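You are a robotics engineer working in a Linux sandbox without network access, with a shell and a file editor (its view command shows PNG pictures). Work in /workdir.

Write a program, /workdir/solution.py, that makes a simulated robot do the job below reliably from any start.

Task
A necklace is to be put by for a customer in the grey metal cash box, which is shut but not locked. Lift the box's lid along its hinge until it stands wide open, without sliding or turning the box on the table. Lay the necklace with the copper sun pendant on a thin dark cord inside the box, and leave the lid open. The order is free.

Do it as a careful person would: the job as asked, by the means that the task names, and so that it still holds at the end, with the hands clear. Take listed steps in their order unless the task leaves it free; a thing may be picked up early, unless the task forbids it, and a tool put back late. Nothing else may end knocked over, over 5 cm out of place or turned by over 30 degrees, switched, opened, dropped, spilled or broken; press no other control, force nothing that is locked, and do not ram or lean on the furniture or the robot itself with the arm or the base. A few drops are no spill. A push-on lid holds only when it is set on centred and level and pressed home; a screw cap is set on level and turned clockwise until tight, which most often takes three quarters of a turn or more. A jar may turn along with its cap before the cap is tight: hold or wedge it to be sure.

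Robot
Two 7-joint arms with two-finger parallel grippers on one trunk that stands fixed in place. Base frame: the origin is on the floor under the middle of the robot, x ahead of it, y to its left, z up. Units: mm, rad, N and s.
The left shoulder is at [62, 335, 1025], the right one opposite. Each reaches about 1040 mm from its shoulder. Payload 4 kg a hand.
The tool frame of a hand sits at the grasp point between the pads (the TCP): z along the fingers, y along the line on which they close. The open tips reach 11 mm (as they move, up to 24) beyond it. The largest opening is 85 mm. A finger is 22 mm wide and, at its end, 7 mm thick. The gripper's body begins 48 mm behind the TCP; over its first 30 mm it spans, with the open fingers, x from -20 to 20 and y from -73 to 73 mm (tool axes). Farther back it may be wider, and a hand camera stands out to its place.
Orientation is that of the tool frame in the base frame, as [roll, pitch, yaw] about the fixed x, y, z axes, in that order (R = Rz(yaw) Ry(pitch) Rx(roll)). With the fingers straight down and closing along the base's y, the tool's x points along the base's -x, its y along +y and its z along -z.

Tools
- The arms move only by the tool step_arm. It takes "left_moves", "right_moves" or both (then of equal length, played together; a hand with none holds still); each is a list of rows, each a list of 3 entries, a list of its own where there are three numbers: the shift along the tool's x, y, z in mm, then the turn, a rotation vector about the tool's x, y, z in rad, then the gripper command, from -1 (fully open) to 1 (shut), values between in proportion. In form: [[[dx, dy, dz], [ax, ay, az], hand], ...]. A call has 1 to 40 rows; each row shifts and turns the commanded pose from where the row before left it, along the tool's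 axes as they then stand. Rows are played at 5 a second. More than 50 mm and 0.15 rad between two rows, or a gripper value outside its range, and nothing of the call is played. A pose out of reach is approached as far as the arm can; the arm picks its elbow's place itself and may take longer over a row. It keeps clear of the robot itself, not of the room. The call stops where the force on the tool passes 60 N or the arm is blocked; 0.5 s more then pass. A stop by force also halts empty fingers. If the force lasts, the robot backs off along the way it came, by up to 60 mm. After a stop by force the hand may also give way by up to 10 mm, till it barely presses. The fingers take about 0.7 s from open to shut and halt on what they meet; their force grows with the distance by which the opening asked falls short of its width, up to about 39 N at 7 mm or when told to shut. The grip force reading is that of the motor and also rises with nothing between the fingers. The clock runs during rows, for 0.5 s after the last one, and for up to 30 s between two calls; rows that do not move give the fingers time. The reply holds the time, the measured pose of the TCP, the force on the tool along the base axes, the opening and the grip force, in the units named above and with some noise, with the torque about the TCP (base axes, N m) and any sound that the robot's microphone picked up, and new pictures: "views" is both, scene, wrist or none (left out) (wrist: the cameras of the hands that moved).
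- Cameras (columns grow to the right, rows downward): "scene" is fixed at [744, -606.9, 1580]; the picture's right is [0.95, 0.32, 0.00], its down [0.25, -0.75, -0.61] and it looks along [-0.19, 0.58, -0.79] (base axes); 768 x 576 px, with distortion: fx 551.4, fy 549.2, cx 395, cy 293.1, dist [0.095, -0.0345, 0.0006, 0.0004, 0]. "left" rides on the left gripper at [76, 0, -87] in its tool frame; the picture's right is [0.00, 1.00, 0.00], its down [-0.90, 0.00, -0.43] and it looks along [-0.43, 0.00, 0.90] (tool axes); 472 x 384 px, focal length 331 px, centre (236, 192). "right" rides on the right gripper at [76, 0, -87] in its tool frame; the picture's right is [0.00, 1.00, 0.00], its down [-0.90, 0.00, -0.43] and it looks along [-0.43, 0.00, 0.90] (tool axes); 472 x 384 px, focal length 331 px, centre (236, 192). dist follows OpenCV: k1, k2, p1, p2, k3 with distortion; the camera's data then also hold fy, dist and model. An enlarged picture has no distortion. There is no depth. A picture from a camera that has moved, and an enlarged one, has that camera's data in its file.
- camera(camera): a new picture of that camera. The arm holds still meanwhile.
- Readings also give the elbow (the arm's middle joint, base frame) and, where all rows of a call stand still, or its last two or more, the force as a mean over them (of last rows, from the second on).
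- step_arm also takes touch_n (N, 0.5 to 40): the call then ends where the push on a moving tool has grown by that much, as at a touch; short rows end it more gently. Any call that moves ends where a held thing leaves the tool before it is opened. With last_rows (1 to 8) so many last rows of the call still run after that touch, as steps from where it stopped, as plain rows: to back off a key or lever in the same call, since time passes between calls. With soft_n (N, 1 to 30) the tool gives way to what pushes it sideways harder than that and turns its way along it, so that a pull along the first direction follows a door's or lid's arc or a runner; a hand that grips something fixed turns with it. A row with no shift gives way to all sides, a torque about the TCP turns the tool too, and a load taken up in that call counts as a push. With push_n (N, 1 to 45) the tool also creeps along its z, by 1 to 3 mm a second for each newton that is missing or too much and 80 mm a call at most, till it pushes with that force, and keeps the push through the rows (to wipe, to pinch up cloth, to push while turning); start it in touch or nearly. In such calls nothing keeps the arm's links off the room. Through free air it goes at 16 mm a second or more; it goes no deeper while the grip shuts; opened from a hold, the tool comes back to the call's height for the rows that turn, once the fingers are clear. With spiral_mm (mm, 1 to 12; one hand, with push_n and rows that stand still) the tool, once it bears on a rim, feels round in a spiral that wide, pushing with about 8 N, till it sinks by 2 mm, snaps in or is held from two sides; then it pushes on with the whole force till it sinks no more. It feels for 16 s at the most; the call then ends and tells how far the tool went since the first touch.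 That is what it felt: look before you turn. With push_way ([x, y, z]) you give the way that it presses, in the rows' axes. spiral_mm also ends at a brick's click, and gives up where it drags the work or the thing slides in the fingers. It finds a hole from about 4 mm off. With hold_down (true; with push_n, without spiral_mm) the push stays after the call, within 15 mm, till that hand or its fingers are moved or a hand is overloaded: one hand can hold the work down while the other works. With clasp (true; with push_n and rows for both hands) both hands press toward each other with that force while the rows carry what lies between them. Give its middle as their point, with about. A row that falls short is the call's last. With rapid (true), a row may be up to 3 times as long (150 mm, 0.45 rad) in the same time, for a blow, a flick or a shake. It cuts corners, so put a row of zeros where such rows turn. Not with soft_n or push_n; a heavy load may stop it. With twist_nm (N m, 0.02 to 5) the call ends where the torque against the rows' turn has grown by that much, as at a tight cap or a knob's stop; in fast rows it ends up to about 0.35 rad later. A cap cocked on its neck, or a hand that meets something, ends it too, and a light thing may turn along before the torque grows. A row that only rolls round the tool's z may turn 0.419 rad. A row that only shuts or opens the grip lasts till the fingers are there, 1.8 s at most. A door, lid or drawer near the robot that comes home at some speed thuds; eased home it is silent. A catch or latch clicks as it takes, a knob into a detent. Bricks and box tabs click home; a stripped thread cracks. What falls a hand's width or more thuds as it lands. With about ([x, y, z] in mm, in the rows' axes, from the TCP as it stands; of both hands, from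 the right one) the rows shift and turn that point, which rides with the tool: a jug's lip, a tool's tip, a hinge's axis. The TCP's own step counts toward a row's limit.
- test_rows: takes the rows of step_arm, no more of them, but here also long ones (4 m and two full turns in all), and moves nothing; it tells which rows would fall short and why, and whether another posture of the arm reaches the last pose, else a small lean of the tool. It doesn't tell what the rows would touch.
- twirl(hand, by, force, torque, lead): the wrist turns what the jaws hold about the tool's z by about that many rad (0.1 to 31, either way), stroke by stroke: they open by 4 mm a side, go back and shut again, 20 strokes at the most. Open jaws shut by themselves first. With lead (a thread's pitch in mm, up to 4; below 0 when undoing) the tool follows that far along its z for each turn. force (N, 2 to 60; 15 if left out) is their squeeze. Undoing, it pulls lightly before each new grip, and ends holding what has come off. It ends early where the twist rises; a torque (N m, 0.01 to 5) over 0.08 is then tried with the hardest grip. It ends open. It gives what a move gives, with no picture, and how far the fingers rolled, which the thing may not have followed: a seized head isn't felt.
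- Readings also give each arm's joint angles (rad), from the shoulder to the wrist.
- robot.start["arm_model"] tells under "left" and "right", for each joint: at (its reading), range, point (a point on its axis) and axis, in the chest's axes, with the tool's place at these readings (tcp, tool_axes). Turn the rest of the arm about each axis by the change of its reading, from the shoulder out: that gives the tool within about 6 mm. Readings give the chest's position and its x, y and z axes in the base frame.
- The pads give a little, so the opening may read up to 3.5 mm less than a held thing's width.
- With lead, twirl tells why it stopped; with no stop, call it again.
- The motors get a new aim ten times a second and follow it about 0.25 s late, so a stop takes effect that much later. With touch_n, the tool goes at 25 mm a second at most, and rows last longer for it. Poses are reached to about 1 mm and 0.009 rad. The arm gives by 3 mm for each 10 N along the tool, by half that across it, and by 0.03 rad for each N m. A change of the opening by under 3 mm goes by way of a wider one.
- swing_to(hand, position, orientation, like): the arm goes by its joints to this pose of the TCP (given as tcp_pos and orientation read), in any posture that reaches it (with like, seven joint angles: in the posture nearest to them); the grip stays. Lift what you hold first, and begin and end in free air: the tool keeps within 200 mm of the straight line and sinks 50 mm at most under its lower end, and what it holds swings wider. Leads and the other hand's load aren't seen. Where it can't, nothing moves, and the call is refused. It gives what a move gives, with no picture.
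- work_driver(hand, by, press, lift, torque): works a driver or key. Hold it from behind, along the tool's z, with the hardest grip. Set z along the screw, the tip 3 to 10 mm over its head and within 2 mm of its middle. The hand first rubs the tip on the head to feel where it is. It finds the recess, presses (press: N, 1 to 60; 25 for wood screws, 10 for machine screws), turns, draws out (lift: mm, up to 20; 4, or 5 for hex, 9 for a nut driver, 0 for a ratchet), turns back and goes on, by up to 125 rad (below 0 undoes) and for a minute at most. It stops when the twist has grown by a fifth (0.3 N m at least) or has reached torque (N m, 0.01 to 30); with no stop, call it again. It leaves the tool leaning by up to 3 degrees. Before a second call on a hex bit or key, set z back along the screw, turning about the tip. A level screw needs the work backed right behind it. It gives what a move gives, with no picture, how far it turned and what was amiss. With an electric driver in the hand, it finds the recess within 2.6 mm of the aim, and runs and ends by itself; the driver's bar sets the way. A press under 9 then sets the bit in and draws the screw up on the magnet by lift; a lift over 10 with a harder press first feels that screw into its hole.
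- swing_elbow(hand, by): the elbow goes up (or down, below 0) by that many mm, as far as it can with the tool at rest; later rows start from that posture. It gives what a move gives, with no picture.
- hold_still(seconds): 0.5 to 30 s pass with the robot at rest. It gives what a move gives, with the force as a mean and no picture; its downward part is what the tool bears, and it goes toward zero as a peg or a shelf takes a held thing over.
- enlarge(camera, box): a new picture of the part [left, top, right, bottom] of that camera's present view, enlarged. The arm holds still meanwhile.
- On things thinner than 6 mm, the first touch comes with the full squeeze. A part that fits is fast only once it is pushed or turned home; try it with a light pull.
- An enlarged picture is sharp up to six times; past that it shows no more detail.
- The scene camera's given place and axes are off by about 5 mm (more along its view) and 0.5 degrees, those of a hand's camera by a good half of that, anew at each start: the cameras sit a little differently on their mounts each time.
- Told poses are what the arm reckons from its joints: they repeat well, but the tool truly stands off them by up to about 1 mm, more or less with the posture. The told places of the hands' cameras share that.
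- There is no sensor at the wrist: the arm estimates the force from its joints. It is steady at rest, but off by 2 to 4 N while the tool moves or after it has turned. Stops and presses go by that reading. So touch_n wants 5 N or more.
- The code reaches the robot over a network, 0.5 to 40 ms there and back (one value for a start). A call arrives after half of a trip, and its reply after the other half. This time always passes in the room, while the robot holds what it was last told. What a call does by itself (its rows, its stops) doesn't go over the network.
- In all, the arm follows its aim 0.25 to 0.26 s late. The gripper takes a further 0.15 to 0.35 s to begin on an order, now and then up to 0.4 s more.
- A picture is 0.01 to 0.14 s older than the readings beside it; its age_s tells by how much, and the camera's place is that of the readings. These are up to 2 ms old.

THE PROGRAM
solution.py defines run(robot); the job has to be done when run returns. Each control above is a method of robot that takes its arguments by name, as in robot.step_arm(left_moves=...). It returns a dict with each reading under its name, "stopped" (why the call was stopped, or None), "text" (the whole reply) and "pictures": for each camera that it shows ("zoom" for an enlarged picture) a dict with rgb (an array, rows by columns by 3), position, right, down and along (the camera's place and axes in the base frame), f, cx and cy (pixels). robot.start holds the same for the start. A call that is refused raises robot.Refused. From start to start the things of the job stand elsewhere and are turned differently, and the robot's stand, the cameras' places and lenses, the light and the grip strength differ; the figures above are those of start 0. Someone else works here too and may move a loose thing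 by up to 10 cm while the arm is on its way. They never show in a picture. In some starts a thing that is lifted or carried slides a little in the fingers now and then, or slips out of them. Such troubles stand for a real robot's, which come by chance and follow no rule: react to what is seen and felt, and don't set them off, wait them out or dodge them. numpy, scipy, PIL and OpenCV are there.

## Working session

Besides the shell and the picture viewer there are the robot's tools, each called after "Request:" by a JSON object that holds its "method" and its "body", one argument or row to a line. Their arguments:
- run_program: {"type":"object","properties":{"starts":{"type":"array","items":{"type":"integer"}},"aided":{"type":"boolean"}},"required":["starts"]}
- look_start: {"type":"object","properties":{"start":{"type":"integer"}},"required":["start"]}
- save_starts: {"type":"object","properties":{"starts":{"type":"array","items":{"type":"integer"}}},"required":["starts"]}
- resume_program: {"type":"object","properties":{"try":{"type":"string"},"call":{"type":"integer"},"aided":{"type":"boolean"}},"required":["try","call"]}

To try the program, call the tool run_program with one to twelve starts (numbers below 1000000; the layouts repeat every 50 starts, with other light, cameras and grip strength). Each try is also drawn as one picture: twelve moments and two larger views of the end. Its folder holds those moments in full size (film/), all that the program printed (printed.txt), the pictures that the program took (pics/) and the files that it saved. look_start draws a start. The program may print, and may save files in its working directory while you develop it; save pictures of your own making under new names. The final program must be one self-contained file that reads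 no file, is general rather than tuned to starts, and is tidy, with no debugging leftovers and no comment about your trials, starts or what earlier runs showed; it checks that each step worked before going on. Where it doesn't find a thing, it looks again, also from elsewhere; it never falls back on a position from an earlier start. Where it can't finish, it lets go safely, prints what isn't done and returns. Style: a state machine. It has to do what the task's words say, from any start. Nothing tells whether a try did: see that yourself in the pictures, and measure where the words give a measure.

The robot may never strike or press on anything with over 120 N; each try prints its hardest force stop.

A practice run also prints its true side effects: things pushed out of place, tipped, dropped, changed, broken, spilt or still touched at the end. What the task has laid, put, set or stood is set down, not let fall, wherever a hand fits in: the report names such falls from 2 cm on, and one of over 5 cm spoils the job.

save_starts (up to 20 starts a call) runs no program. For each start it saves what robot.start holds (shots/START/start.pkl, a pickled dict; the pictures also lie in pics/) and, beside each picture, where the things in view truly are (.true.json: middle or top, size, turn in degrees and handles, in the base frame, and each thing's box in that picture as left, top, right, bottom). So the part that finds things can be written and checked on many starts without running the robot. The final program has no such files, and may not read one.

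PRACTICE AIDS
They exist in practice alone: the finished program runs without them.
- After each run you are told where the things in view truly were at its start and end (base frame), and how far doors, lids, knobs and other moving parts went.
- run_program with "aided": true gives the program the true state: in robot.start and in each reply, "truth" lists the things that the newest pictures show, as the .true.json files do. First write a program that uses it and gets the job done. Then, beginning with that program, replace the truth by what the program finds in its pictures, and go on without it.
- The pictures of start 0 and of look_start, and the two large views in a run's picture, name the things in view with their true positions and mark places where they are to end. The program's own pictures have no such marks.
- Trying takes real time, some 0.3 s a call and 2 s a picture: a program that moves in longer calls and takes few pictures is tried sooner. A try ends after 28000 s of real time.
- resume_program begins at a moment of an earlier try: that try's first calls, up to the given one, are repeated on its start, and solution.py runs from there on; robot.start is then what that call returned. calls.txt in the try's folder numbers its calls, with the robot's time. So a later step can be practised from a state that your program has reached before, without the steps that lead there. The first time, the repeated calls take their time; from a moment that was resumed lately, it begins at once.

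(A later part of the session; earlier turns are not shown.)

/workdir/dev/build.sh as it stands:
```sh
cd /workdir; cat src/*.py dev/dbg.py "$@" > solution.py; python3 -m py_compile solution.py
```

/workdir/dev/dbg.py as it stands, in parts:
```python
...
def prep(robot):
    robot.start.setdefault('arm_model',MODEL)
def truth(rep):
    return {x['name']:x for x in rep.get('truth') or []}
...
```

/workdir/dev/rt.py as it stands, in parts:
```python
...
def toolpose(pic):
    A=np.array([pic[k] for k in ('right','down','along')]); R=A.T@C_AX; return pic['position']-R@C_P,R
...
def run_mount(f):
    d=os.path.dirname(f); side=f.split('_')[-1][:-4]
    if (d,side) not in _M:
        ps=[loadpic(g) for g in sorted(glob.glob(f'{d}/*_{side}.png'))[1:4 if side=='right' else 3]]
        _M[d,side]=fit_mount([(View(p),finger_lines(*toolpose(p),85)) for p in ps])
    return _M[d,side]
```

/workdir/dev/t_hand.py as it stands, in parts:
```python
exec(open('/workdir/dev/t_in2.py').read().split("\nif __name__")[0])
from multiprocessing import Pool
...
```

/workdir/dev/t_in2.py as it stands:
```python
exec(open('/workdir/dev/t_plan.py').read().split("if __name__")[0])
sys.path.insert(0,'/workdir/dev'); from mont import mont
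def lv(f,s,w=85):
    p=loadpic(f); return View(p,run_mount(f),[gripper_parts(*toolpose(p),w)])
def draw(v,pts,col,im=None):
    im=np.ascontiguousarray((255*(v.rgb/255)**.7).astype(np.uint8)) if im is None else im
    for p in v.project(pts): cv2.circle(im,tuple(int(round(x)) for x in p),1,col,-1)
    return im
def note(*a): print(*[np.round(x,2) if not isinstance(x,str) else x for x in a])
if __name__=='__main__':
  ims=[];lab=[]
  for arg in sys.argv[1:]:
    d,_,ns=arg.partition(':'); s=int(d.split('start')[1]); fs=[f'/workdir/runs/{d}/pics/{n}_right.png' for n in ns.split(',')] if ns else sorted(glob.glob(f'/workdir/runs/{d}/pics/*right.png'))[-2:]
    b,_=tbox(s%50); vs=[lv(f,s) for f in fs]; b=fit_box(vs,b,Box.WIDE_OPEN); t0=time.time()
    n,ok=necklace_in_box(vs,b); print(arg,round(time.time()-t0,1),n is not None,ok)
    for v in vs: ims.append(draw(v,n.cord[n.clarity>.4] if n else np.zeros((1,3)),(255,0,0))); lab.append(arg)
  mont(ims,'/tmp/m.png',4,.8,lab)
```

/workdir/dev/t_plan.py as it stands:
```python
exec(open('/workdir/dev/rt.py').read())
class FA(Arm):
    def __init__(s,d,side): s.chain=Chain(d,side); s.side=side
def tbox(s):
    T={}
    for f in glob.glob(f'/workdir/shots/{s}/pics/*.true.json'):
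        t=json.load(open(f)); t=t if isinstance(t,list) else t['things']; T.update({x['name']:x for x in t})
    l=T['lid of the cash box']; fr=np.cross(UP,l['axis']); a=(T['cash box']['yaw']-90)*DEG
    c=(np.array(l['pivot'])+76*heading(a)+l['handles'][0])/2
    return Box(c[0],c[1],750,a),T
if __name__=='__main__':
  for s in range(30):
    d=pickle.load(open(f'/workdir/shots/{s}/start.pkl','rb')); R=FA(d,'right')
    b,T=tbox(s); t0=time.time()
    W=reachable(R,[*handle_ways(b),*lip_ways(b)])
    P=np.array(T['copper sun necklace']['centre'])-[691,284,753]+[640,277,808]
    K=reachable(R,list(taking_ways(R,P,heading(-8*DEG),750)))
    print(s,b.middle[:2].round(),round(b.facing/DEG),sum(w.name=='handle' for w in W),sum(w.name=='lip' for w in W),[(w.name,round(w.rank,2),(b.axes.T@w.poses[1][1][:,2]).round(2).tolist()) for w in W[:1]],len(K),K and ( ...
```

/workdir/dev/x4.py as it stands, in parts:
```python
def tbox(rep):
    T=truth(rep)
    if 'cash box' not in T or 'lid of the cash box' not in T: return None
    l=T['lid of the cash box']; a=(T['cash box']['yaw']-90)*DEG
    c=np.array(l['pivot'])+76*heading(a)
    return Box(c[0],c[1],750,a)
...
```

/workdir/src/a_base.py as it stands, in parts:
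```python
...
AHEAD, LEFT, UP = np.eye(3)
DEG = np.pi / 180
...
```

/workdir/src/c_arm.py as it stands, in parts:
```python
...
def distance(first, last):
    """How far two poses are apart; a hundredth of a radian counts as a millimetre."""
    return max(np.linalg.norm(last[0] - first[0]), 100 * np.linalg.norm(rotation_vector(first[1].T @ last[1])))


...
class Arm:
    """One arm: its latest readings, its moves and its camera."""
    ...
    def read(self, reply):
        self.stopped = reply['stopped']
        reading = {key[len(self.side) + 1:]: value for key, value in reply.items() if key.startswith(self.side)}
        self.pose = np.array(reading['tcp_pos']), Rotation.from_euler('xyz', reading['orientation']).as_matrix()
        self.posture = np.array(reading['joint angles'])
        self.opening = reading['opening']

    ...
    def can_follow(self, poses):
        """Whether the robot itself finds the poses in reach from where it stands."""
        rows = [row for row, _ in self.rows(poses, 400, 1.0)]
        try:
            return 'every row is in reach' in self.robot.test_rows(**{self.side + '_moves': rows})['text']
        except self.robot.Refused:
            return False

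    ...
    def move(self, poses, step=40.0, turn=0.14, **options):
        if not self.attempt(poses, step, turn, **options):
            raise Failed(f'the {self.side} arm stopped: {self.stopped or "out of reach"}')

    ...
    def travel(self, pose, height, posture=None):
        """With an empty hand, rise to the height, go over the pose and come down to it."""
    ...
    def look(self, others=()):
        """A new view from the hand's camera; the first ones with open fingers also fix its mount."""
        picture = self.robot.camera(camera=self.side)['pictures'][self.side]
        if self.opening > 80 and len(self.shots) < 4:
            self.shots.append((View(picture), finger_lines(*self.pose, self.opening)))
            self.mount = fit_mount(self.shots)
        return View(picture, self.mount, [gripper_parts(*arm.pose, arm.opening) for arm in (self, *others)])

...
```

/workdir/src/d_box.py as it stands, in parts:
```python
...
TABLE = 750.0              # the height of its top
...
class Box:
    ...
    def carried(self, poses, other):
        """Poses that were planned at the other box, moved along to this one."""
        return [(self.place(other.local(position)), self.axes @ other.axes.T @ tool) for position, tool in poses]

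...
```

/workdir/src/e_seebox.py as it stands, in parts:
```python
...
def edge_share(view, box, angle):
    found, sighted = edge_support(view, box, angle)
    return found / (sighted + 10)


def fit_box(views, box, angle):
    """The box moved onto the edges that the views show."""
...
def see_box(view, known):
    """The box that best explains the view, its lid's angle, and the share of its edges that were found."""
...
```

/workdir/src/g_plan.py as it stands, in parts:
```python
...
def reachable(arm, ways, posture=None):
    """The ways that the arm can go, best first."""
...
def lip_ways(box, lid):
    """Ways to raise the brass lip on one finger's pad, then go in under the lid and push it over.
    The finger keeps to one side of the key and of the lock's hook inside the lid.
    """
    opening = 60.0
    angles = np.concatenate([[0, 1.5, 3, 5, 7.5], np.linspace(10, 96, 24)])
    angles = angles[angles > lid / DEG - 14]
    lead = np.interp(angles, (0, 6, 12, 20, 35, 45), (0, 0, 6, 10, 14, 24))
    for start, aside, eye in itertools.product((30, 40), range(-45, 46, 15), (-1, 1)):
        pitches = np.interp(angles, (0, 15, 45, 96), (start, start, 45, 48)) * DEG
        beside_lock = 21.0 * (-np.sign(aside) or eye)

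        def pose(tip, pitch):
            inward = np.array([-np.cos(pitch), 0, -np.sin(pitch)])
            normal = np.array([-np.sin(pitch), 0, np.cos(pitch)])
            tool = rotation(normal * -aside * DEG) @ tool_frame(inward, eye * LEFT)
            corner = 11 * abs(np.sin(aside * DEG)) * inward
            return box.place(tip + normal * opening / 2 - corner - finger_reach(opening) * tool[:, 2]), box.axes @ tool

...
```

View /tmp/m.png

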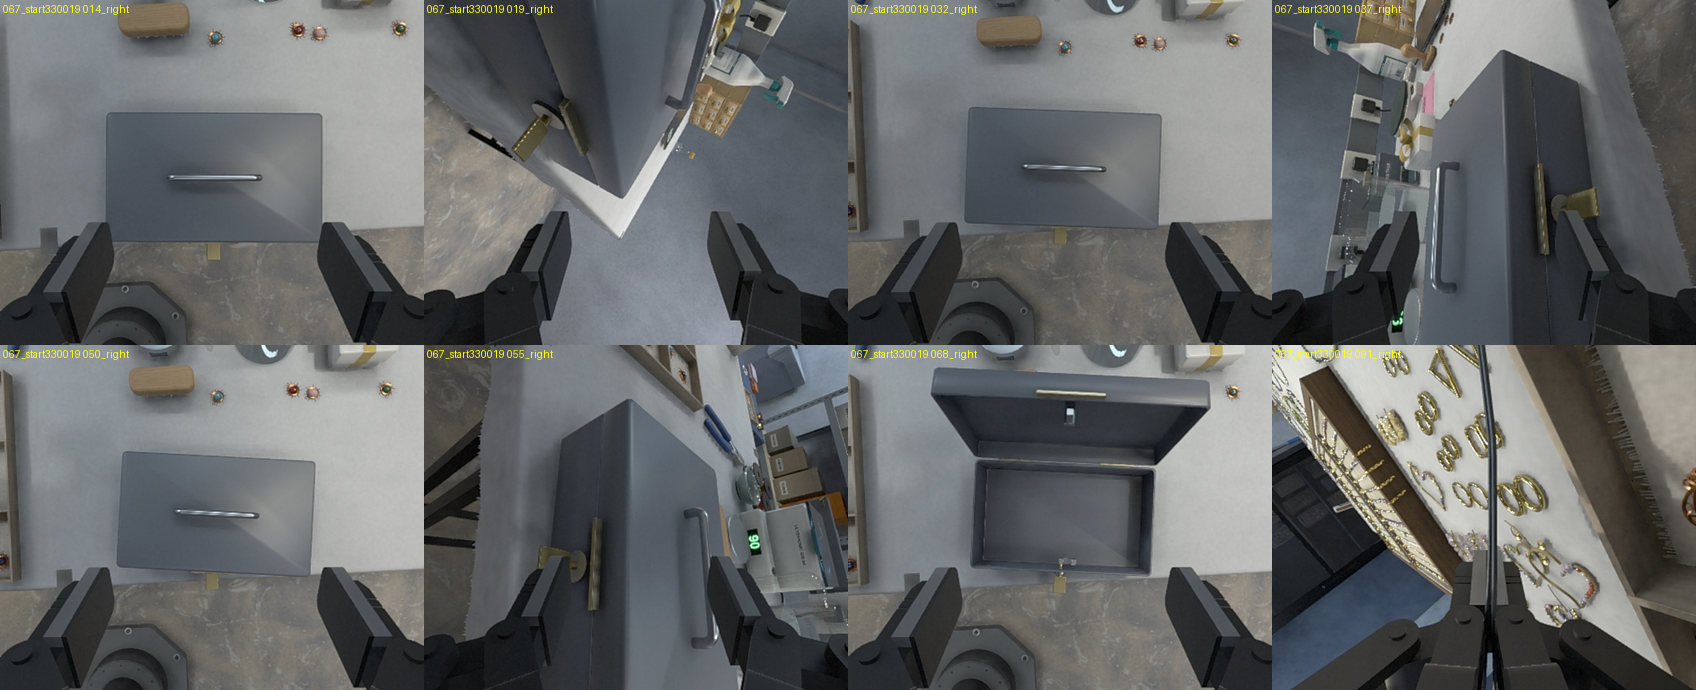

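```bash
cd /workdir && cat > /tmp/t19.py <<'E'
exec(open('/workdir/dev/t_in2.py').read().split("\nif __name__")[0])
d='/workdir/runs/067_start330019/pics/'
t=tbox(19)[0]; print('true',t.values,t.facing/DEG, run_mount(d+'014_right.png'))
def p(t,b,*a): print(t,np.round(b.middle,1),round(b.facing/DEG,2),np.round(a,2))
b=None
for far,near in (('014','019'),('032','037'),('050','055')):
    F,N=lv(d+far+'_right.png',19),lv(d+near+'_right.png',19,60)
    b,l,s=see_box(F,b); p(far,b,l,s); c=fit_box([N,F],b,0.); p(near,c,edge_share(N,c,0.)); b=c
    pose=toolpose(N.picture); w=min(lip_ways(b,0.),key=lambda w:distance(w.poses[0],pose)); print(w.rank,distance(w.poses[0],pose))
E
python3 /tmp/t19.py; cat > dev/x7.py <<'E'
def run(robot):
    s=robot.start
    print(s['right_tcp_pos'],s['right_orientation'],s['right_force'],s.get('heard'),s['stopped'])
    robot.camera(camera='right')
E
sh dev/build.sh dev/x7.py
```

```text
true [ 625.09 -357.85  750.     -3.21] -184.0 [-1.6  -1.11 -0.85  0.    0.    0.  ]
014 [ 623.9 -356.7  749.8] 176.49 [0.   0.93]
019 [ 624.  -356.7  750.5] 176.61 [0.42]
1.95 3.3781188141993823
032 [ 630.9 -356.8  750. ] 175.04 [0.   0.89]
037 [ 631.1 -356.7  750.8] 175.17 [0.46]
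1.95 2.9993730353871024
050 [ 637.  -357.4  749.8] 174.05 [0.   0.91]
055 [ 637.1 -357.5  749.8] 173.99 [0.44]
2.2 2.7071963162045294
```

Request:
{"method": "resume_program", "body": {
  "try": "067_start330019",
  "call": 19
}}

```text
start 330019: the program ran to its end; ended at 37 s after 1 calls; force stops 0; side effects: cash box lid is still touched; picture: runs/068_start330019/film.png
truly, at the start (base frame, mm): lid of the cash box middle [624.0, -358.0, 828.0], turned to -0.0 degrees (shut 0.0, open 100.0); copper sun necklace middle [691.0, 284.0, 753.0], turned -90.0 degrees; cash box middle [620.0, -358.0, 777.0], turned -94.0 degrees; malachite sun pendant middle [585.0, 28.0, 758.0], turned -90.0 degrees; lapis sun pendant middle [585.0, -27.0, 758.0], turned -90.0 degrees; turquoise shell pendant middle [580.0, 82.0, 757.0], turned -90.0 degrees; linen liner middle [602.0, -2.0, 754.0], turned -90.0 degrees; drop charm middle [577.0, 113.0, 756.0], turned -90.0 degrees; cash box key middle [553.0, -361.0, 785.0], turned to 90.0 degrees (shut 0.0, open 90.0); dolphin charm middle [586.0, 103.0, 756.0], turned -90.0 degrees; green stone pendant middle [581.0, 135.0, 759.0], turned -90.0 degrees; shell charm middle [602.0, 98.0, 756.0], turned -90.0 degrees; garnet sun pendant middle [625.0, 0.0, 758.0], turned -90.0 degrees; linen liner middle [602.0, 100.0, 753.0], turned -90.0 degrees; copper sun charm middle [616.0, 85.0, 758.0], turned -90.0 degrees; fish bead middle [626.0, 62.0, 757.0], turned -90.0 degrees
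truly, at the end (base frame, mm): lid of the cash box middle [624.0, -358.0, 828.0], turned to -0.0 degrees (shut 0.0, open 100.0); copper sun necklace middle [691.0, 284.0, 753.0], turned -90.0 degrees; cash box middle [620.0, -358.0, 777.0], turned -94.0 degrees; cash box key middle [553.0, -361.0, 785.0], turned to 90.0 degrees (shut 0.0, open 90.0); turquoise wrapped pendant middle [822.0, -373.0, 754.0], turned -90.0 degrees; jewellery brush middle [840.0, -290.0, 767.0], turned -90.0 degrees; oval hoop earring middle [688.0, 328.0, 752.0], turned -90.0 degrees; lapis sun pendant middle [585.0, -27.0, 758.0], turned -90.0 degrees; oval hoop earring middle [691.0, 309.0, 752.0], turned -90.0 degrees; large hoop earring middle [691.0, 363.0, 751.0], turned -90.0 degrees; oblong hoop earring middle [723.0, 329.0, 751.0], turned -90.0 degrees; thick hoop earring middle [726.0, 360.0, 752.0], turned -90.0 degrees; oblong hoop earring middle [726.0, 314.0, 751.0], turned -90.0 degrees; wire heart earring middle [634.0, 318.0, 753.0], turned -90.0 degrees; thick hoop earring middle [719.0, 380.0, 752.0], turned -90.0 degrees; large hoop earring middle [692.0, 387.0, 751.0], turned -90.0 degrees
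truly, parts that move: lid of the cash box turns from 0 (shut) to 100 (open) degrees: -0 at the start, -0 to -0 on the way, -0 at the end; cash box key turns from 0 (shut) to 90 (open) degrees: 90 at the start, 90 to 90 on the way, 90 at the end
[550.1, -315.9, 860.3] [1.964, 0.36, 0.801] [-1.8, 0.4, -1.5] None None
```

```bash
cd /workdir && sed -i 's|beside_lock = 21.0 \* (-np.sign(aside) or eye)|beside_lock = (21 - abs(aside) / 8) * (-np.sign(aside) or eye)|' src/g_plan.py && grep -n 'beside_lock =' src/g_plan.py && cat > dev/x8.py <<'E'
import pickle
_read=Arm.read
def read(self,reply):
    self.reply=reply; _read(self,reply)
Arm.read=read
class T(Job):
    def approach_lid(self):
        arm=self.right; ways=reachable(arm,lip_ways(self.box,0.)); data=[]
        def state():
            r=self.robot.camera(camera='right'); t=truth(r); l=t.get('lid of the cash box',{})
            return r['pictures']['right'],[v for v in l.values() if isinstance(v,(int,float))][0],l
        for n,way in enumerate(ways[:3]):
            arm.width=way.opening; arm.travel(way.poses[0],TABLE+250,way.posture)
            l=state()[2]; ax=np.cross(UP,l['axis']); ax*=np.sign(ax@self.box.axes[:,0]); c=(np.array(l['pivot'])+76*self.box.axes[:,0]+l['handles'][0])/2
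            box=fit_box([self.look(arm),self.box_view],self.box,0.); poses=box.carried(way.poses,self.box)
            if not arm.can_follow(poses): continue
            print('way',round(way.rank,2),np.round(poses[1][1][:,2]@box.axes,2),np.round(poses[1][1][:,0]@box.axes,2),'err',np.round(((box.middle-c)@box.axes)[:2],1),end=' ')
            for out in (0,1.5,3,4.5,7) if n<2 else (0,7):
                P=[(p+out*box.axes[:,0],R) for p,R in poses]
                arm.move(P[1:2],step=15); arm.move(P[2:8],step=4,pressing=True)
                pic,a,_=state(); print(f'| {out}: {a} {arm.opening}',end=' ')
                data.append((pic,arm.mount,arm.pose,arm.opening,box.values,a))
                arm.move(P[6:0:-1],step=6)
            print(); arm.move(poses[:1])
        pickle.dump(data,open('lip.pkl','wb')); self.laid=True; self.lid=2
def run(robot):
    prep(robot); T(robot).run()
E
sh dev/build.sh dev/x8.py
```

```text
86:        beside_lock = (21 - abs(aside) / 8) * (-np.sign(aside) or eye)
```

Request:
{"method": "run_program", "body": {
  "starts": [330019,340001,350013,360007],
  "aided": true
}}

```text
start 330019: the program ran to its end; ended at 137 s after 83 calls; force stops 0; side effects: none; picture: runs/069_start330019/film.png
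truly, at the start (base frame, mm): lid of the cash box middle [624.0, -358.0, 828.0], turned to -0.0 degrees (shut 0.0, open 100.0); copper sun necklace middle [691.0, 284.0, 753.0], turned -90.0 degrees; cash box middle [620.0, -358.0, 777.0], turned -94.0 degrees; malachite sun pendant middle [585.0, 28.0, 758.0], turned -90.0 degrees; lapis sun pendant middle [585.0, -27.0, 758.0], turned -90.0 degrees; turquoise shell pendant middle [580.0, 82.0, 757.0], turned -90.0 degrees; linen liner middle [602.0, -2.0, 754.0], turned -90.0 degrees; drop charm middle [577.0, 113.0, 756.0], turned -90.0 degrees; cash box key middle [553.0, -361.0, 785.0], turned to 90.0 degrees (shut 0.0, open 90.0); dolphin charm middle [586.0, 103.0, 756.0], turned -90.0 degrees; green stone pendant middle [581.0, 135.0, 759.0], turned -90.0 degrees; shell charm middle [602.0, 98.0, 756.0], turned -90.0 degrees; garnet sun pendant middle [625.0, 0.0, 758.0], turned -90.0 degrees; linen liner middle [602.0, 100.0, 753.0], turned -90.0 degrees; copper sun charm middle [616.0, 85.0, 758.0], turned -90.0 degrees; fish bead middle [626.0, 62.0, 757.0], turned -90.0 degrees
truly, at the end (base frame, mm): lid of the cash box middle [625.0, -358.0, 828.0], turned to -0.0 degrees (shut 0.0, open 100.0); copper sun necklace middle [691.0, 284.0, 753.0], turned -90.0 degrees; cash box middle [621.0, -358.0, 777.0], turned -94.0 degrees; cash box key middle [554.0, -361.0, 785.0], turned to 90.0 degrees (shut 0.0, open 90.0); oval hoop earring middle [688.0, 328.0, 752.0], turned -90.0 degrees; oval hoop earring middle [691.0, 309.0, 752.0], turned -90.0 degrees; large hoop earring middle [691.0, 363.0, 751.0], turned -90.0 degrees; oblong hoop earring middle [723.0, 329.0, 751.0], turned -90.0 degrees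; thick hoop earring middle [726.0, 360.0, 752.0], turned -90.0 degrees; oblong hoop earring middle [726.0, 314.0, 751.0], turned -90.0 degrees; wire heart earring middle [634.0, 318.0, 753.0], turned -90.0 degrees; thick hoop earring middle [719.0, 380.0, 752.0], turned -90.0 degrees; large hoop earring middle [692.0, 387.0, 751.0], turned -90.0 degrees; wire heart earring middle [633.0, 353.0, 752.0], turned -90.0 degrees; round hoop earring middle [751.0, 358.0, 752.0], turned -90.0 degrees; round hoop earring middle [746.0, 375.0, 752.0], turned -90.0 degrees
truly, parts that move: lid of the cash box turns from 0 (shut) to 100 (open) degrees: -0 at the start, -0 to 7.9 on the way, -0 at the end; cash box key turns from 0 (shut) to 90 (open) degrees: 90 at the start, 90 to 90 on the way, 90 at the end
way 1.95 [-0.6  0.7 -0.3] [-0.6 -0.7 -0.3] err [ 1.2 -2.8] | 0: 7.6 60.8 | 1.5: 7.5 60.8 | 3: -0.0 60.4 | 4.5: -0.0 60.4 | 7: -0.0 60.4 
way 1.95 [-0.6  0.7 -0.3] [0.6 0.7 0.3] err [ 1.2 -2.5] | 0: 7.9 60.8 | 1.5: 7.4 60.8 | 3: -0.0 60.4 | 4.5: -0.0 60.4 | 7: -0.0 60.4 
way 2.2 [-0.5  0.7 -0.5] [-0.5 -0.7 -0.5] err [ 2.2 -2.6] | 0: 6.7 60.8 | 7: -0.0 60.4

start 340001: the program ran to its end; ended at 130 s after 82 calls; force stops 0; side effects: none; picture: runs/069_start340001/film.png
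truly, at the start (base frame, mm): lid of the cash box middle [633.0, -314.0, 828.0], turned to -0.0 degrees (shut 0.0, open 100.0); copper sun necklace middle [691.0, 234.0, 753.0], turned -90.0 degrees; cash box middle [630.0, -315.0, 777.0], turned -74.0 degrees; turquoise shell pendant middle [580.0, 32.0, 757.0], turned -90.0 degrees; cash box key middle [567.0, -341.0, 785.0], turned to 90.0 degrees (shut 0.0, open 90.0); drop charm middle [577.0, 63.0, 756.0], turned -90.0 degrees; green stone pendant middle [581.0, 85.0, 759.0], turned -90.0 degrees; dolphin charm middle [586.0, 53.0, 756.0], turned -90.0 degrees; shell charm middle [602.0, 48.0, 756.0], turned -90.0 degrees; seahorse charm middle [609.0, 58.0, 758.0], turned -90.0 degrees; linen liner middle [602.0, 50.0, 753.0], turned -90.0 degrees; copper sun charm middle [616.0, 35.0, 758.0], turned -90.0 degrees; malachite sun pendant middle [585.0, -22.0, 758.0], turned -90.0 degrees; lapis pendant middle [622.0, 82.0, 758.0], turned -90.0 degrees; fish bead middle [626.0, 12.0, 757.0], turned -90.0 degrees; enamel charm middle [641.0, 28.0, 756.0], turned -90.0 degrees
truly, at the end (base frame, mm): lid of the cash box middle [634.0, -314.0, 828.0], turned to -0.0 degrees (shut 0.0, open 100.0); copper sun necklace middle [691.0, 234.0, 753.0], turned -90.0 degrees; cash box middle [631.0, -315.0, 777.0], turned -74.0 degrees; cash box key middle [568.0, -341.0, 785.0], turned to 90.0 degrees (shut 0.0, open 90.0); large hoop earring middle [692.0, 337.0, 751.0], turned -90.0 degrees; large hoop earring middle [690.0, 313.0, 751.0], turned -90.0 degrees; thick hoop earring middle [719.0, 330.0, 752.0], turned -90.0 degrees; rose quartz earring middle [643.0, 355.0, 754.0], turned -90.0 degrees; thick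 hoop earring middle [726.0, 310.0, 752.0], turned -90.0 degrees; round hoop earring middle [746.0, 325.0, 752.0], turned -90.0 degrees; oval hoop earring middle [688.0, 278.0, 752.0], turned -90.0 degrees; wire heart earring middle [700.0, 395.0, 752.0], turned -90.0 degrees; wire heart earring middle [633.0, 303.0, 752.0], turned -90.0 degrees; round hoop earring middle [751.0, 308.0, 752.0], turned -90.0 degrees; oblong hoop earring middle [723.0, 279.0, 751.0], turned -90.0 degrees; citrine earring middle [758.0, 376.0, 753.0], turned -90.0 degrees
truly, parts that move: lid of the cash box turns from 0 (shut) to 100 (open) degrees: -0 at the start, -0 to 7.8 on the way, -0 at the end; cash box key turns from 0 (shut) to 90 (open) degrees: 90 at the start, 90 to 90 on the way, 90 at the end
way 1.7 [-0.8 -0.5 -0.4] [ 0.4 -0.9  0.2] err [0.8 2.4] | 0: 7.8 60.8 | 1.5: 7.2 60.8 | 3: -0.0 60.5 | 4.5: -0.0 60.5 | 7: -0.0 60.5 
way 1.7 [-0.8 -0.5 -0.4] [-0.4  0.9 -0.2] err [1.8 2.4] | 0: 7.5 60.8 | 1.5: -0.0 60.5 | 3: -0.0 60.5 | 4.5: -0.0 60.5 | 7: -0.0 60.5 
way 1.95 [-0.6 -0.7 -0.3] [ 0.6 -0.7  0.3] err [1.6 2.1] | 0: 7.5 60.8 | 7: -0.0 60.5

start 350013: the program ran to its end; ended at 128 s after 83 calls; force stops 0; side effects: none; picture: runs/069_start350013/film.png
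truly, at the start (base frame, mm): lid of the cash box middle [747.0, -358.0, 828.0], turned to -0.0 degrees (shut 0.0, open 100.0); copper sun necklace middle [791.0, 284.0, 753.0], turned -90.0 degrees; cash box middle [744.0, -360.0, 777.0], turned -58.0 degrees; cash box key middle [691.0, -401.0, 785.0], turned to 90.0 degrees (shut 0.0, open 90.0); turquoise shell pendant middle [680.0, 82.0, 757.0], turned -90.0 degrees; malachite sun pendant middle [685.0, 28.0, 758.0], turned -90.0 degrees; drop charm middle [677.0, 113.0, 756.0], turned -90.0 degrees; dolphin charm middle [686.0, 103.0, 756.0], turned -90.0 degrees; green stone pendant middle [681.0, 135.0, 759.0], turned -90.0 degrees; shell charm middle [702.0, 98.0, 756.0], turned -90.0 degrees; lapis sun pendant middle [685.0, -27.0, 758.0], turned -90.0 degrees; linen liner middle [702.0, 100.0, 753.0], turned -90.0 degrees; seahorse charm middle [709.0, 108.0, 758.0], turned -90.0 degrees; linen liner middle [702.0, -2.0, 754.0], turned -90.0 degrees; copper sun charm middle [716.0, 85.0, 758.0], turned -90.0 degrees; fish bead middle [726.0, 62.0, 757.0], turned -90.0 degrees
truly, at the end (base frame, mm): lid of the cash box middle [748.0, -357.0, 828.0], turned to -0.0 degrees (shut 0.0, open 100.0); copper sun necklace middle [791.0, 284.0, 753.0], turned -90.0 degrees; cash box middle [745.0, -359.0, 777.0], turned -58.0 degrees; cash box key middle [692.0, -401.0, 785.0], turned to 90.0 degrees (shut 0.0, open 90.0); garnet wrapped pendant middle [926.0, -491.0, 754.0], turned -90.0 degrees; rose quartz wrapped pendant middle [920.0, -520.0, 754.0], turned -90.0 degrees; turquoise wrapped pendant middle [922.0, -373.0, 754.0], turned -90.0 degrees; beaded ring earring middle [684.0, 328.0, 752.0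], turned -90.0 degrees; beaded ring earring middle [683.0, 355.0, 752.0], turned -90.0 degrees; wire heart earring middle [734.0, 318.0, 753.0], turned -90.0 degrees; wire heart earring middle [733.0, 353.0, 752.0], turned -90.0 degrees; fluted hoop earring middle [686.0, 410.0, 751.0], turned -90.0 degrees; rose quartz earring middle [743.0, 405.0, 754.0], turned -90.0 degrees; oval hoop earring middle [788.0, 328.0, 752.0], turned -90.0 degrees; oval hoop earring middle [791.0, 309.0, 752.0], turned -90.0 degrees; large hoop earring middle [791.0, 363.0, 751.0], turned -90.0 degrees
truly, parts that move: lid of the cash box turns from 0 (shut) to 100 (open) degrees: -0 at the start, -0 to 7.4 on the way, -0 at the end; cash box key turns from 0 (shut) to 90 (open) degrees: 90 at the start, 90 to 90 on the way, 90 at the end
way 1.2 [-0.9  0.  -0.5] [ 0. -1.  0.] err [2.4 2.4] | 0: 7.4 60.9 | 1.5: -0.0 60.3 | 3: -0.0 60.3 | 4.5: -0.0 60.3 | 7: -0.0 60.3 
way 1.2 [-0.9  0.  -0.5] [-0.  1.  0.] err [2.9 2.2] | 0: 6.5 60.9 | 1.5: -0.0 60.3 | 3: -0.0 60.3 | 4.5: -0.0 60.3 | 7: -0.0 60.3 
way 1.45 [-0.8 -0.3 -0.5] [ 0.2 -1.   0.1] err [4. 2.] | 0: -0.0 60.3 | 7: -0.0 60.3

start 360007: the program ran to its end; ended at 134 s after 84 calls; force stops 0; side effects: none; picture: runs/069_start360007/film.png
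truly, at the start (base frame, mm): lid of the cash box middle [753.0, -295.0, 828.0], turned to -0.0 degrees (shut 0.0, open 100.0); copper sun necklace middle [791.0, 234.0, 753.0], turned -90.0 degrees; cash box middle [750.0, -296.0, 777.0], turned -75.0 degrees; cash box key middle [687.0, -321.0, 785.0], turned to 90.0 degrees (shut 0.0, open 90.0); green stone pendant middle [681.0, 85.0, 759.0], turned -90.0 degrees; drop charm middle [677.0, 63.0, 756.0], turned -90.0 degrees; turquoise shell pendant middle [680.0, 32.0, 757.0], turned -90.0 degrees; dolphin charm middle [686.0, 53.0, 756.0], turned -90.0 degrees; shell charm middle [702.0, 48.0, 756.0], turned -90.0 degrees; malachite sun pendant middle [685.0, -22.0, 758.0], turned -90.0 degrees; linen liner middle [702.0, 50.0, 753.0], turned -90.0 degrees; copper bangle middle [697.0, 150.0, 756.0], turned -90.0 degrees; seahorse charm middle [709.0, 58.0, 758.0], turned -90.0 degrees; linen liner middle [702.0, 152.0, 754.0], turned -90.0 degrees; lapis pendant middle [722.0, 82.0, 758.0], turned -90.0 degrees; copper sun charm middle [716.0, 35.0, 758.0], turned -90.0 degrees
truly, at the end (base frame, mm): lid of the cash box middle [754.0, -295.0, 828.0], turned to -0.0 degrees (shut 0.0, open 100.0); copper sun necklace middle [791.0, 234.0, 753.0], turned -90.0 degrees; cash box middle [751.0, -296.0, 777.0], turned -74.0 degrees; cash box key middle [688.0, -321.0, 785.0], turned to 90.0 degrees (shut 0.0, open 90.0); lapis sun pendant middle [685.0, -77.0, 758.0], turned -90.0 degrees; linen liner middle [702.0, -52.0, 754.0], turned -90.0 degrees; garnet sun pendant middle [725.0, -50.0, 758.0], turned -90.0 degrees; fluted hoop earring middle [686.0, 360.0, 751.0], turned -90.0 degrees; beaded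 ring earring middle [683.0, 305.0, 752.0], turned -90.0 degrees; rose quartz earring middle [743.0, 355.0, 754.0], turned -90.0 degrees; malachite sun pendant middle [685.0, -22.0, 758.0], turned -90.0 degrees; wire heart earring middle [733.0, 303.0, 752.0], turned -90.0 degrees; beaded ring earring middle [684.0, 278.0, 752.0], turned -90.0 degrees; fluted hoop earring middle [688.0, 391.0, 751.0], turned -90.0 degrees; wire heart earring middle [734.0, 268.0, 753.0], turned -90.0 degrees; rose quartz earring middle [736.0, 408.0, 754.0], turned -90.0 degrees
truly, parts that move: lid of the cash box turns from 0 (shut) to 100 (open) degrees: -0 at the start, -0 to 8.1 on the way, -0 at the end; cash box key turns from 0 (shut) to 90 (open) degrees: 90 at the start, 90 to 90 on the way, 90 at the end
way 1.45 [-0.8 -0.3 -0.5] [ 0.2 -1.   0.1] err [-0.8 -0.1] | 0: 8.0 60.7 | 1.5: 7.5 60.3 | 3: 6.8 60.7 | 4.5: -0.0 60.3 | 7: -0.0 60.3 
way 1.45 [-0.8 -0.3 -0.5] [-0.2  1.  -0.1] err [-0.3 -0.8] | 0: 8.1 60.7 | 1.5: 7.7 60.7 | 3: 7.3 60.7 | 4.5: -0.0 60.3 | 7: -0.0 60.3 
way 1.45 [-0.8  0.  -0.6] [-0. -1.  0.] err [ 0.1 -0.4] | 0: 7.9 60.7 | 7: -0.0 60.3
```

```bash
cd /workdir; ls; ls src dev; wc -l src/*; cat src/g_plan.py
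```

```text
__pycache__
dev
pics
runs
shots
solution.py
src
start0
dev:
build.sh
crop.py
dbg.py
g.py
geo.py
kin.py
last.sh
lib0.py
lint.py
mont.py
rt.py
t_box.py
t_cal.py
t_clear.py
t_hand.py
t_in.py
t_in2.py
t_lay.py
t_near.py
t_neck.py
t_plan.py
t_see.py
t_zoom.py
tab.py
trial.py
vis.py
x1.py
x2.py
x3.py
x4.py
x5.py
x6.py
x7.py
x8.py

src:
a_base.py
b_view.py
c_arm.py
d_box.py
e_seebox.py
f_necklace.py
g_plan.py
h_job.py
   51 src/a_base.py
  157 src/b_view.py
  224 src/c_arm.py
   58 src/d_box.py
  162 src/e_seebox.py
  180 src/f_necklace.py
  247 src/g_plan.py
  319 src/h_job.py
 1398 total


# ---------------------------------------------------------------- planning

PAD_CORNER = np.array([-11.0, 0.0, 24.0])
PINCH_AT = 70.0                             # along the cord from the sun
CARRY_HEIGHT = 345.0                        # of the cradle; both ends of the necklace then clear the lid
ARM_SAG = 2.5                               # how far the arm gives under the lid's weight


@dataclass
class Way:
    """One way to do a step: the poses, a rank (lower is better) and the posture to begin in."""
    name: str
    poses: list
    rank: float
    opening: float = OPEN
    posture: np.ndarray = None


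def hand_balls(pose, opening):
    """Centres and radii of balls that cover a hand from behind its pads up to the wrist."""
    tip, half = finger_reach(opening), opening / 2
    balls = [(0, 0, -80, 38), (0, 0, -120, 42), (0, 0, -170, 46), (0, 0, -230, 46), (0, 0, -300, 54),
             (48, 0, -110, 22), (-50, 0, -120, 22)]
    for side in (-1, 1):
        balls += [(0, side * (half + 7), tip - 27, 10), (0, side * (half + 11), tip - 45, 15),
                  (0, side * (half / 2 + 36), -42, 16), (0, side * 52, -62, 16), (76, side * 15, -102, 22)]
    balls = np.array(balls)
    return pose[0] + balls[:, :3] @ pose[1].T, balls[:, 3]


def room_at_box(box, pose, opening, angle):
    """The hand's least distance from the box and from the things that lie round it."""
    centres, radii = hand_balls(pose, opening)
    beside = np.abs(box.local(centres)[:, :2] - [76, 0]) > [75, 125]
    height = np.where(beside.any(1), centres[:, 2] - box.table - 35, np.inf)
    return (np.minimum(box.clearance(centres, angle), height) - radii).min()


def room_over_lid(box, arm, pose, opening):
    """The least distance of the hand and the forearm from the open box."""
    centres, radii = hand_balls(pose, opening)
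    forearm = np.linspace(pose[0] - HAND_LENGTH * pose[1][:, 2], arm.chain.shoulder + 150 * UP, 16)[:8]
    return (box.clearance(np.vstack([centres, forearm]), Box.WIDE_OPEN) - np.append(radii, [50] * 8)).min()


def reachable(arm, ways, posture=None):
    """The ways that the arm can go, best first."""
    ways = list(ways)
    if not ways:
        return []
    keys = [[way.poses[round(k)] for k in np.linspace(0, len(way.poses) - 1, 10)] for way in ways]
    rooms, postures = arm.chain.rate(keys, posture)
    for way, room, first in zip(ways, rooms, postures):
        way.rank, way.posture = way.rank + 10 * max(0, 0.35 - room), first
    return sorted((way for way, room in zip(ways, rooms) if room > 0.04), key=lambda way: way.rank)


def handle_ways(box, lid):
    """Ways to lift the lid by its handle. The hand lags behind the lid's turn till one pad bears the handle."""
    angles = np.linspace(lid, 96 * DEG, 25)
    for forward, aside, eye in itertools.product((0, 15, 30), range(-60, 61, 15), (-1, 1)):
        leant = rotation(AHEAD * aside * DEG) @ tool_frame(-UP, eye * LEFT)
        depth = 24 - 11 * (1 - abs(np.sin(aside * DEG))) / np.cos(aside * DEG)
        tools = [rotation(LEFT * min(forward * DEG + angle, 42 * DEG)) @ leant for angle in angles]
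        poses = [(box.place(Box.BAR - depth * tool[:, 2], angle) + ARM_SAG * (angle > 0) * UP,
                  box.lid_axes(angle) @ tool) for tool, angle in zip(tools, angles)]
        if min(room_at_box(box, pose, 16, angle) for pose, angle in zip(poses[::6], angles[::6])) > 2:
            before = poses[0][0] - 50 * poses[0][1][:, 2] + 15 * UP, poses[0][1]
            after = poses[-1][0] - 45 * poses[-1][1][:, 2], poses[-1][1]
            yield Way('handle', [before] + poses + [after], abs(aside) / 60 + abs(forward - 15) / 50, 26)


def lip_ways(box, lid):
    """Ways to raise the brass lip on one finger's pad, then go in under the lid and push it over.

    The finger keeps to one side of the key and of the lock's hook inside the lid.
    """
    opening = 60.0
    angles = np.concatenate([[0, 1.5, 3, 5, 7.5], np.linspace(10, 96, 24)])
    angles = angles[angles > lid / DEG - 14]
    lead = np.interp(angles, (0, 6, 12, 20, 35, 45), (0, 0, 6, 10, 14, 24))
    for start, aside, eye in itertools.product((30, 40), range(-45, 46, 15), (-1, 1)):
        pitches = np.interp(angles, (0, 15, 45, 96), (start, start, 45, 48)) * DEG
        beside_lock = (21 - abs(aside) / 8) * (-np.sign(aside) or eye)

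        def pose(tip, pitch):
            inward = np.array([-np.cos(pitch), 0, -np.sin(pitch)])
            normal = np.array([-np.sin(pitch), 0, np.cos(pitch)])
            tool = rotation(normal * -aside * DEG) @ tool_frame(inward, eye * LEFT)
            corner = 11 * abs(np.sin(aside * DEG)) * inward
            return box.place(tip + normal * opening / 2 - corner - finger_reach(opening) * tool[:, 2]), box.axes @ tool

        poses = []
        for angle, pitch, more in zip(angles * DEG, pitches, lead):
            slope = pitch - angle
            edge = np.array([157, beside_lock, 2.5] if slope > 22.6 * DEG else [151, beside_lock, 0])
            under = more + (5.3 / np.cos(pitches[0]) if slope > 22.6 * DEG else 0)
            fingertip = edge - under * np.array([np.cos(slope), 0, np.sin(slope)])
            poses.append(pose(rotation(-LEFT * angle) @ fingertip, pitch))
        if min(room_at_box(box, pose, opening, angle) for pose, angle in zip(poses[::4], angles[::4] * DEG)) > -4:
            before = [pose(np.array([r, beside_lock, n]), pitches[0]) for r, n in ((195, 35), (168, -6), (151.7, -6))]
            first, after = ((at - 50 * tool[:, 2] + 20 * box.axes[:, 0], tool) for at, tool in (poses[0], poses[-1]))
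            poses = ([first] if lid else before) + poses + [after]
            yield Way('lip', poses, 1.2 + abs(aside) / 60 + (start - 30) / 40, opening)


def pinch_pose(point, along, lean):
    """The fingers lie low along the cord, so that the corners of their pads bite it at the point."""
    tool = tool_frame(np.sin(lean * DEG) * along - np.cos(lean * DEG) * UP, UP)
    return point - tool @ PAD_CORNER, tool


def taking_ways(taker, box, pinch, point, along):
    """Ways to shut the fingers round the cord just beyond the other hand's pinch at the point.

    A squeezed cord rolls out between the pads, so the pads meet beyond it and it rests behind them.
    """
    opening = 36.0
    other, sizes = hand_balls(pinch, 14)
    other, sizes = np.vstack([other, pinch[0] + 12 * pinch[1][:, 2]]), np.append(sizes, 12)
    across = np.cross(UP, along)
    across *= np.sign(across @ (point - taker.chain.shoulder))
    sloping = along - UP * (point[2] - TABLE) / 155
    for gap, pitch, skew in itertools.product((41, 47), range(20, 61, 5), range(-10, 31, 5)):
        level = np.cos(pitch * DEG) * across - np.sin(pitch * DEG) * UP
        tool = tool_frame(np.cos(skew * DEG) * level + np.sin(skew * DEG) * along, sloping)
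        slant = abs(sloping @ tool[:, 2]) / (sloping @ tool[:, 0])
        pose = point + gap * sloping - tool @ CRADLE + (4 + 11 * slant) * tool[:, 2], tool
        centres, radii = hand_balls(pose, opening)
        apart = (np.linalg.norm(centres[:, None] - other, axis=2) - radii[:, None] - sizes).min()
        if apart > 5 and (centres[:, 2] - radii - np.where(radii > 10, 26, 18)).min() > TABLE:
            poses = [(pose[0] - back * tool[:, 2] + above * UP, tool) for back, above in ((140, 90), (60, 0), (0, 0))]
            room = min(room_over_lid(box, taker, pose, opening) for pose in poses)
            if room > 20:
                rank = (gap - 41) / 20 + abs(pitch - 35) / 50 + 2 * slant ** 2 + max(0, 60 - room) / 20
                yield Way('take', poses, rank, opening)


def picking_ways(giver, taker, box, necklace, crowded):
    """The best pair of ways for one hand to pinch the cord up and for the other to take it over.

    The pinching hand keeps away from the crowded side of the cord (1 for its left, -1 for its right).
    """
    point, along = necklace.at(PINCH_AT)
    point = np.append(point[:2], TABLE) - 1.5 * crowded * np.cross(UP, along)
    veered = rotation(UP * crowded * 12 * DEG) @ along
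    pairs = []
    for rank, lean, height, back in ((0, 60, 88, 15), (0.6, 60, 96, 45), (1.4, 60, 104, 80),
                                     (2, 54, 88, 0), (3, 60, 110, 150)):
        if all(pinch.rank + take.rank > rank for pinch, take in pairs):
            raised = point + height * UP - back * along
            poses = [giver.chain.within_reach(*pinch_pose(point + 90 * UP - 70 * veered, veered, 45))]
            poses += [pinch_pose(point + above * UP, veered, lean) for above in (35, 7, -6)]
            poses += [pinch_pose(spot, along, lean)
                      for spot in (point + 15 * UP, point + 50 * UP - back / 5 * along, raised)]
            pairs += zip(reachable(giver, [Way('pinch', poses, rank, 13)]),
                         reachable(taker, taking_ways(taker, box, poses[-1], raised, along)))
    if not pairs:
        raise Failed('the cord is out of reach')
    return min(pairs, key=lambda pair: pair[0].rank + pair[1].rank)


def hanging_axes(tool):
    """The axes that a cradled necklace keeps to: up, aside and toward its tail. It does not roll with the tool."""
    return tool_frame(tool[:, 0], UP)


def carrying_poses(arm, box):
    """Poses that bring the cradled necklace high over the box, its tail pointing away from the robot."""
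    outward = unit((box.middle - arm.chain.shoulder) * [1, 1, 0])
    tool = tool_frame(0.3 * outward - UP, outward)
    goal = box.middle + CARRY_HEIGHT * UP - tool @ CRADLE
    straight = between(arm.aim, (goal, tool), 100, 0.5)
    return [arm.raised(pose, min(goal[2], pose[0][2] + 60 * k)) for k, pose in enumerate(straight, 1)]


def shedding_poses(pose):
    """Twists to and fro about the fingers, which shed a cord that has stayed on the end of an opened pad."""
    return [(pose[0] + 4 * UP, pose[1] @ rotation(UP * twist * DEG)) for twist in (18, -18, 18, -18, 0)]


def laying_ways(arm, box, lid, sun):
    """Ways to lower the necklace along a diagonal of the box, which it just fits.

    The pendant goes in first, well clear of the wall, and is then brought up to it to make room for the tail.
    The sun's place is given from the cradle, in the hanging axes.
    """
    for end, skew, lean, forward in itertools.product((-1, 1), (-21, -15, 15, 21), range(-8, 33, 8), (0, 8, 16)):
        along = box.axes @ [np.sin(skew * DEG), end * np.cos(skew * DEG), 0]
        corner = box.place([76 + forward - 115 * np.sin(skew * DEG), -end * 106, -Box.WALL])
        wanted = tool_frame(np.tan(lean * DEG) * along - UP, along)
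        for _ in range(2):
            wanted = rotation(np.cross(along, unit(hanging_axes(wanted) @ sun * [1, 1, 0]))) @ wanted
            wanted = arm.chain.within_reach(corner + 100 * along + 80 * UP, wanted, 705)[1]
        drop, down = -(hanging_axes(wanted) @ sun)[2], []
        for height, back in ((CARRY_HEIGHT, 20), (drop + 130, 20), (drop + 85, 20),
                             (drop + 38, 20), (drop + 28, 0), (0, 5)):
            height = max(height, 46)
            tool = arm.chain.within_reach(corner + 115 * along + (height - 15) * UP, wanted, 710)[1]
            cradle = corner + back * along - hanging_axes(tool) @ sun * [1, 1, 0] + height * UP
            down.append((cradle - tool @ CRADLE, tool))
        room = min(room_at_box(box, pose, 20, lid) for pose in down[1:] + shedding_poses(down[-1])[:2])
        if room > 1:
            turn = np.linalg.norm(rotation_vector(arm.aim[1].T @ down[0][1]))
            droop = np.arcsin(drop / np.linalg.norm(sun))
            aside = forward + 115 * np.sin(abs(skew) * DEG)
            rank = turn + 4 * abs(droop - 33 * DEG) - abs(skew) / 20 + max(0, aside - 42) / 10 + max(0, 9 - room) / 8
            round_about = [arm.chain.within_reach(*pose, 710) for pose in between(arm.aim, down[0], 100, 0.4)]
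            yield Way('lay', round_about + down[1:], rank, 20)


def putting_aside_ways(arm, box, view):
    """Ways to lower the cradled necklace onto a bare strip of the table that the hand's view shows."""
    below = np.append(arm.aim[0][:2], TABLE)
    plan, strips = Plan(view, below, 400), []
    runs, sides = np.mgrid[-125:170:6, -36:37:6][..., None]
    for x, y, bearing in itertools.product(range(-150, 151, 30), range(-280, 281, 20), range(-90, 46, 15)):
        spot, along = below + [x, y, 0], heading(bearing * DEG)
        bare = plan.at(plan.bare, spot + runs * along + sides * np.cross(UP, along)).mean()
        strips.append((abs(spot[1]) / 200 - 40 * bare, spot, along))
    for rank, spot, along in sorted(strips, key=lambda strip: strip[0])[:100]:
        tool = arm.chain.within_reach(spot + 30 * UP, tool_frame(-UP, along))[1]
        poses = [arm.chain.within_reach(spot + height * UP - tool @ CRADLE, tool) for height in (CARRY_HEIGHT, 150, 43)]
        if min(room_over_lid(box, arm, pose, 20) for pose in poses) > 15:
            yield Way('aside', poses, rank, 20)


def seating_ways(arm, box, necklace):
    """Ways to grip the cord of a necklace that rests on the rim, and to draw it in along a diagonal."""
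    for length, lean, eye in itertools.product(range(85, 151, 15), (0, 12, 24), (-1, 1)):
        point, along = necklace.at(length)
        diagonal = box.axes @ (np.sign(along @ box.axes) * heading(65 * DEG))
        goal = box.middle + (length - 112) * diagonal

        def pose(spot, direction, height):
            tool = tool_frame(-UP - np.tan(lean * DEG) * box.axes[:, 0], eye * direction)
            tool = arm.chain.within_reach(np.append(spot[:2], TABLE + height + 24), tool, 710)[1]
            tip = spot + (box.table + Box.FLOOR + 3 + 11 * abs(tool[2, 0]) - spot[2]) / tool[2, 2] * tool[:, 2]
            return tip - finger_reach(SHUT) * tool[:, 2] + height * UP, tool

        poses = [pose(point, along, height) for height in (200, 70, 0, 15)]
        poses += [pose(goal, diagonal, height) for height in (15, 0, 70, 200)]
        room = min(room_at_box(box, pose, 24, Box.WIDE_OPEN) for pose in poses)
        if room > 2:
            yield Way('seat', poses, abs(length - 100) / 30 + lean / 12 + max(0, 9 - room) / 4, 24)
```

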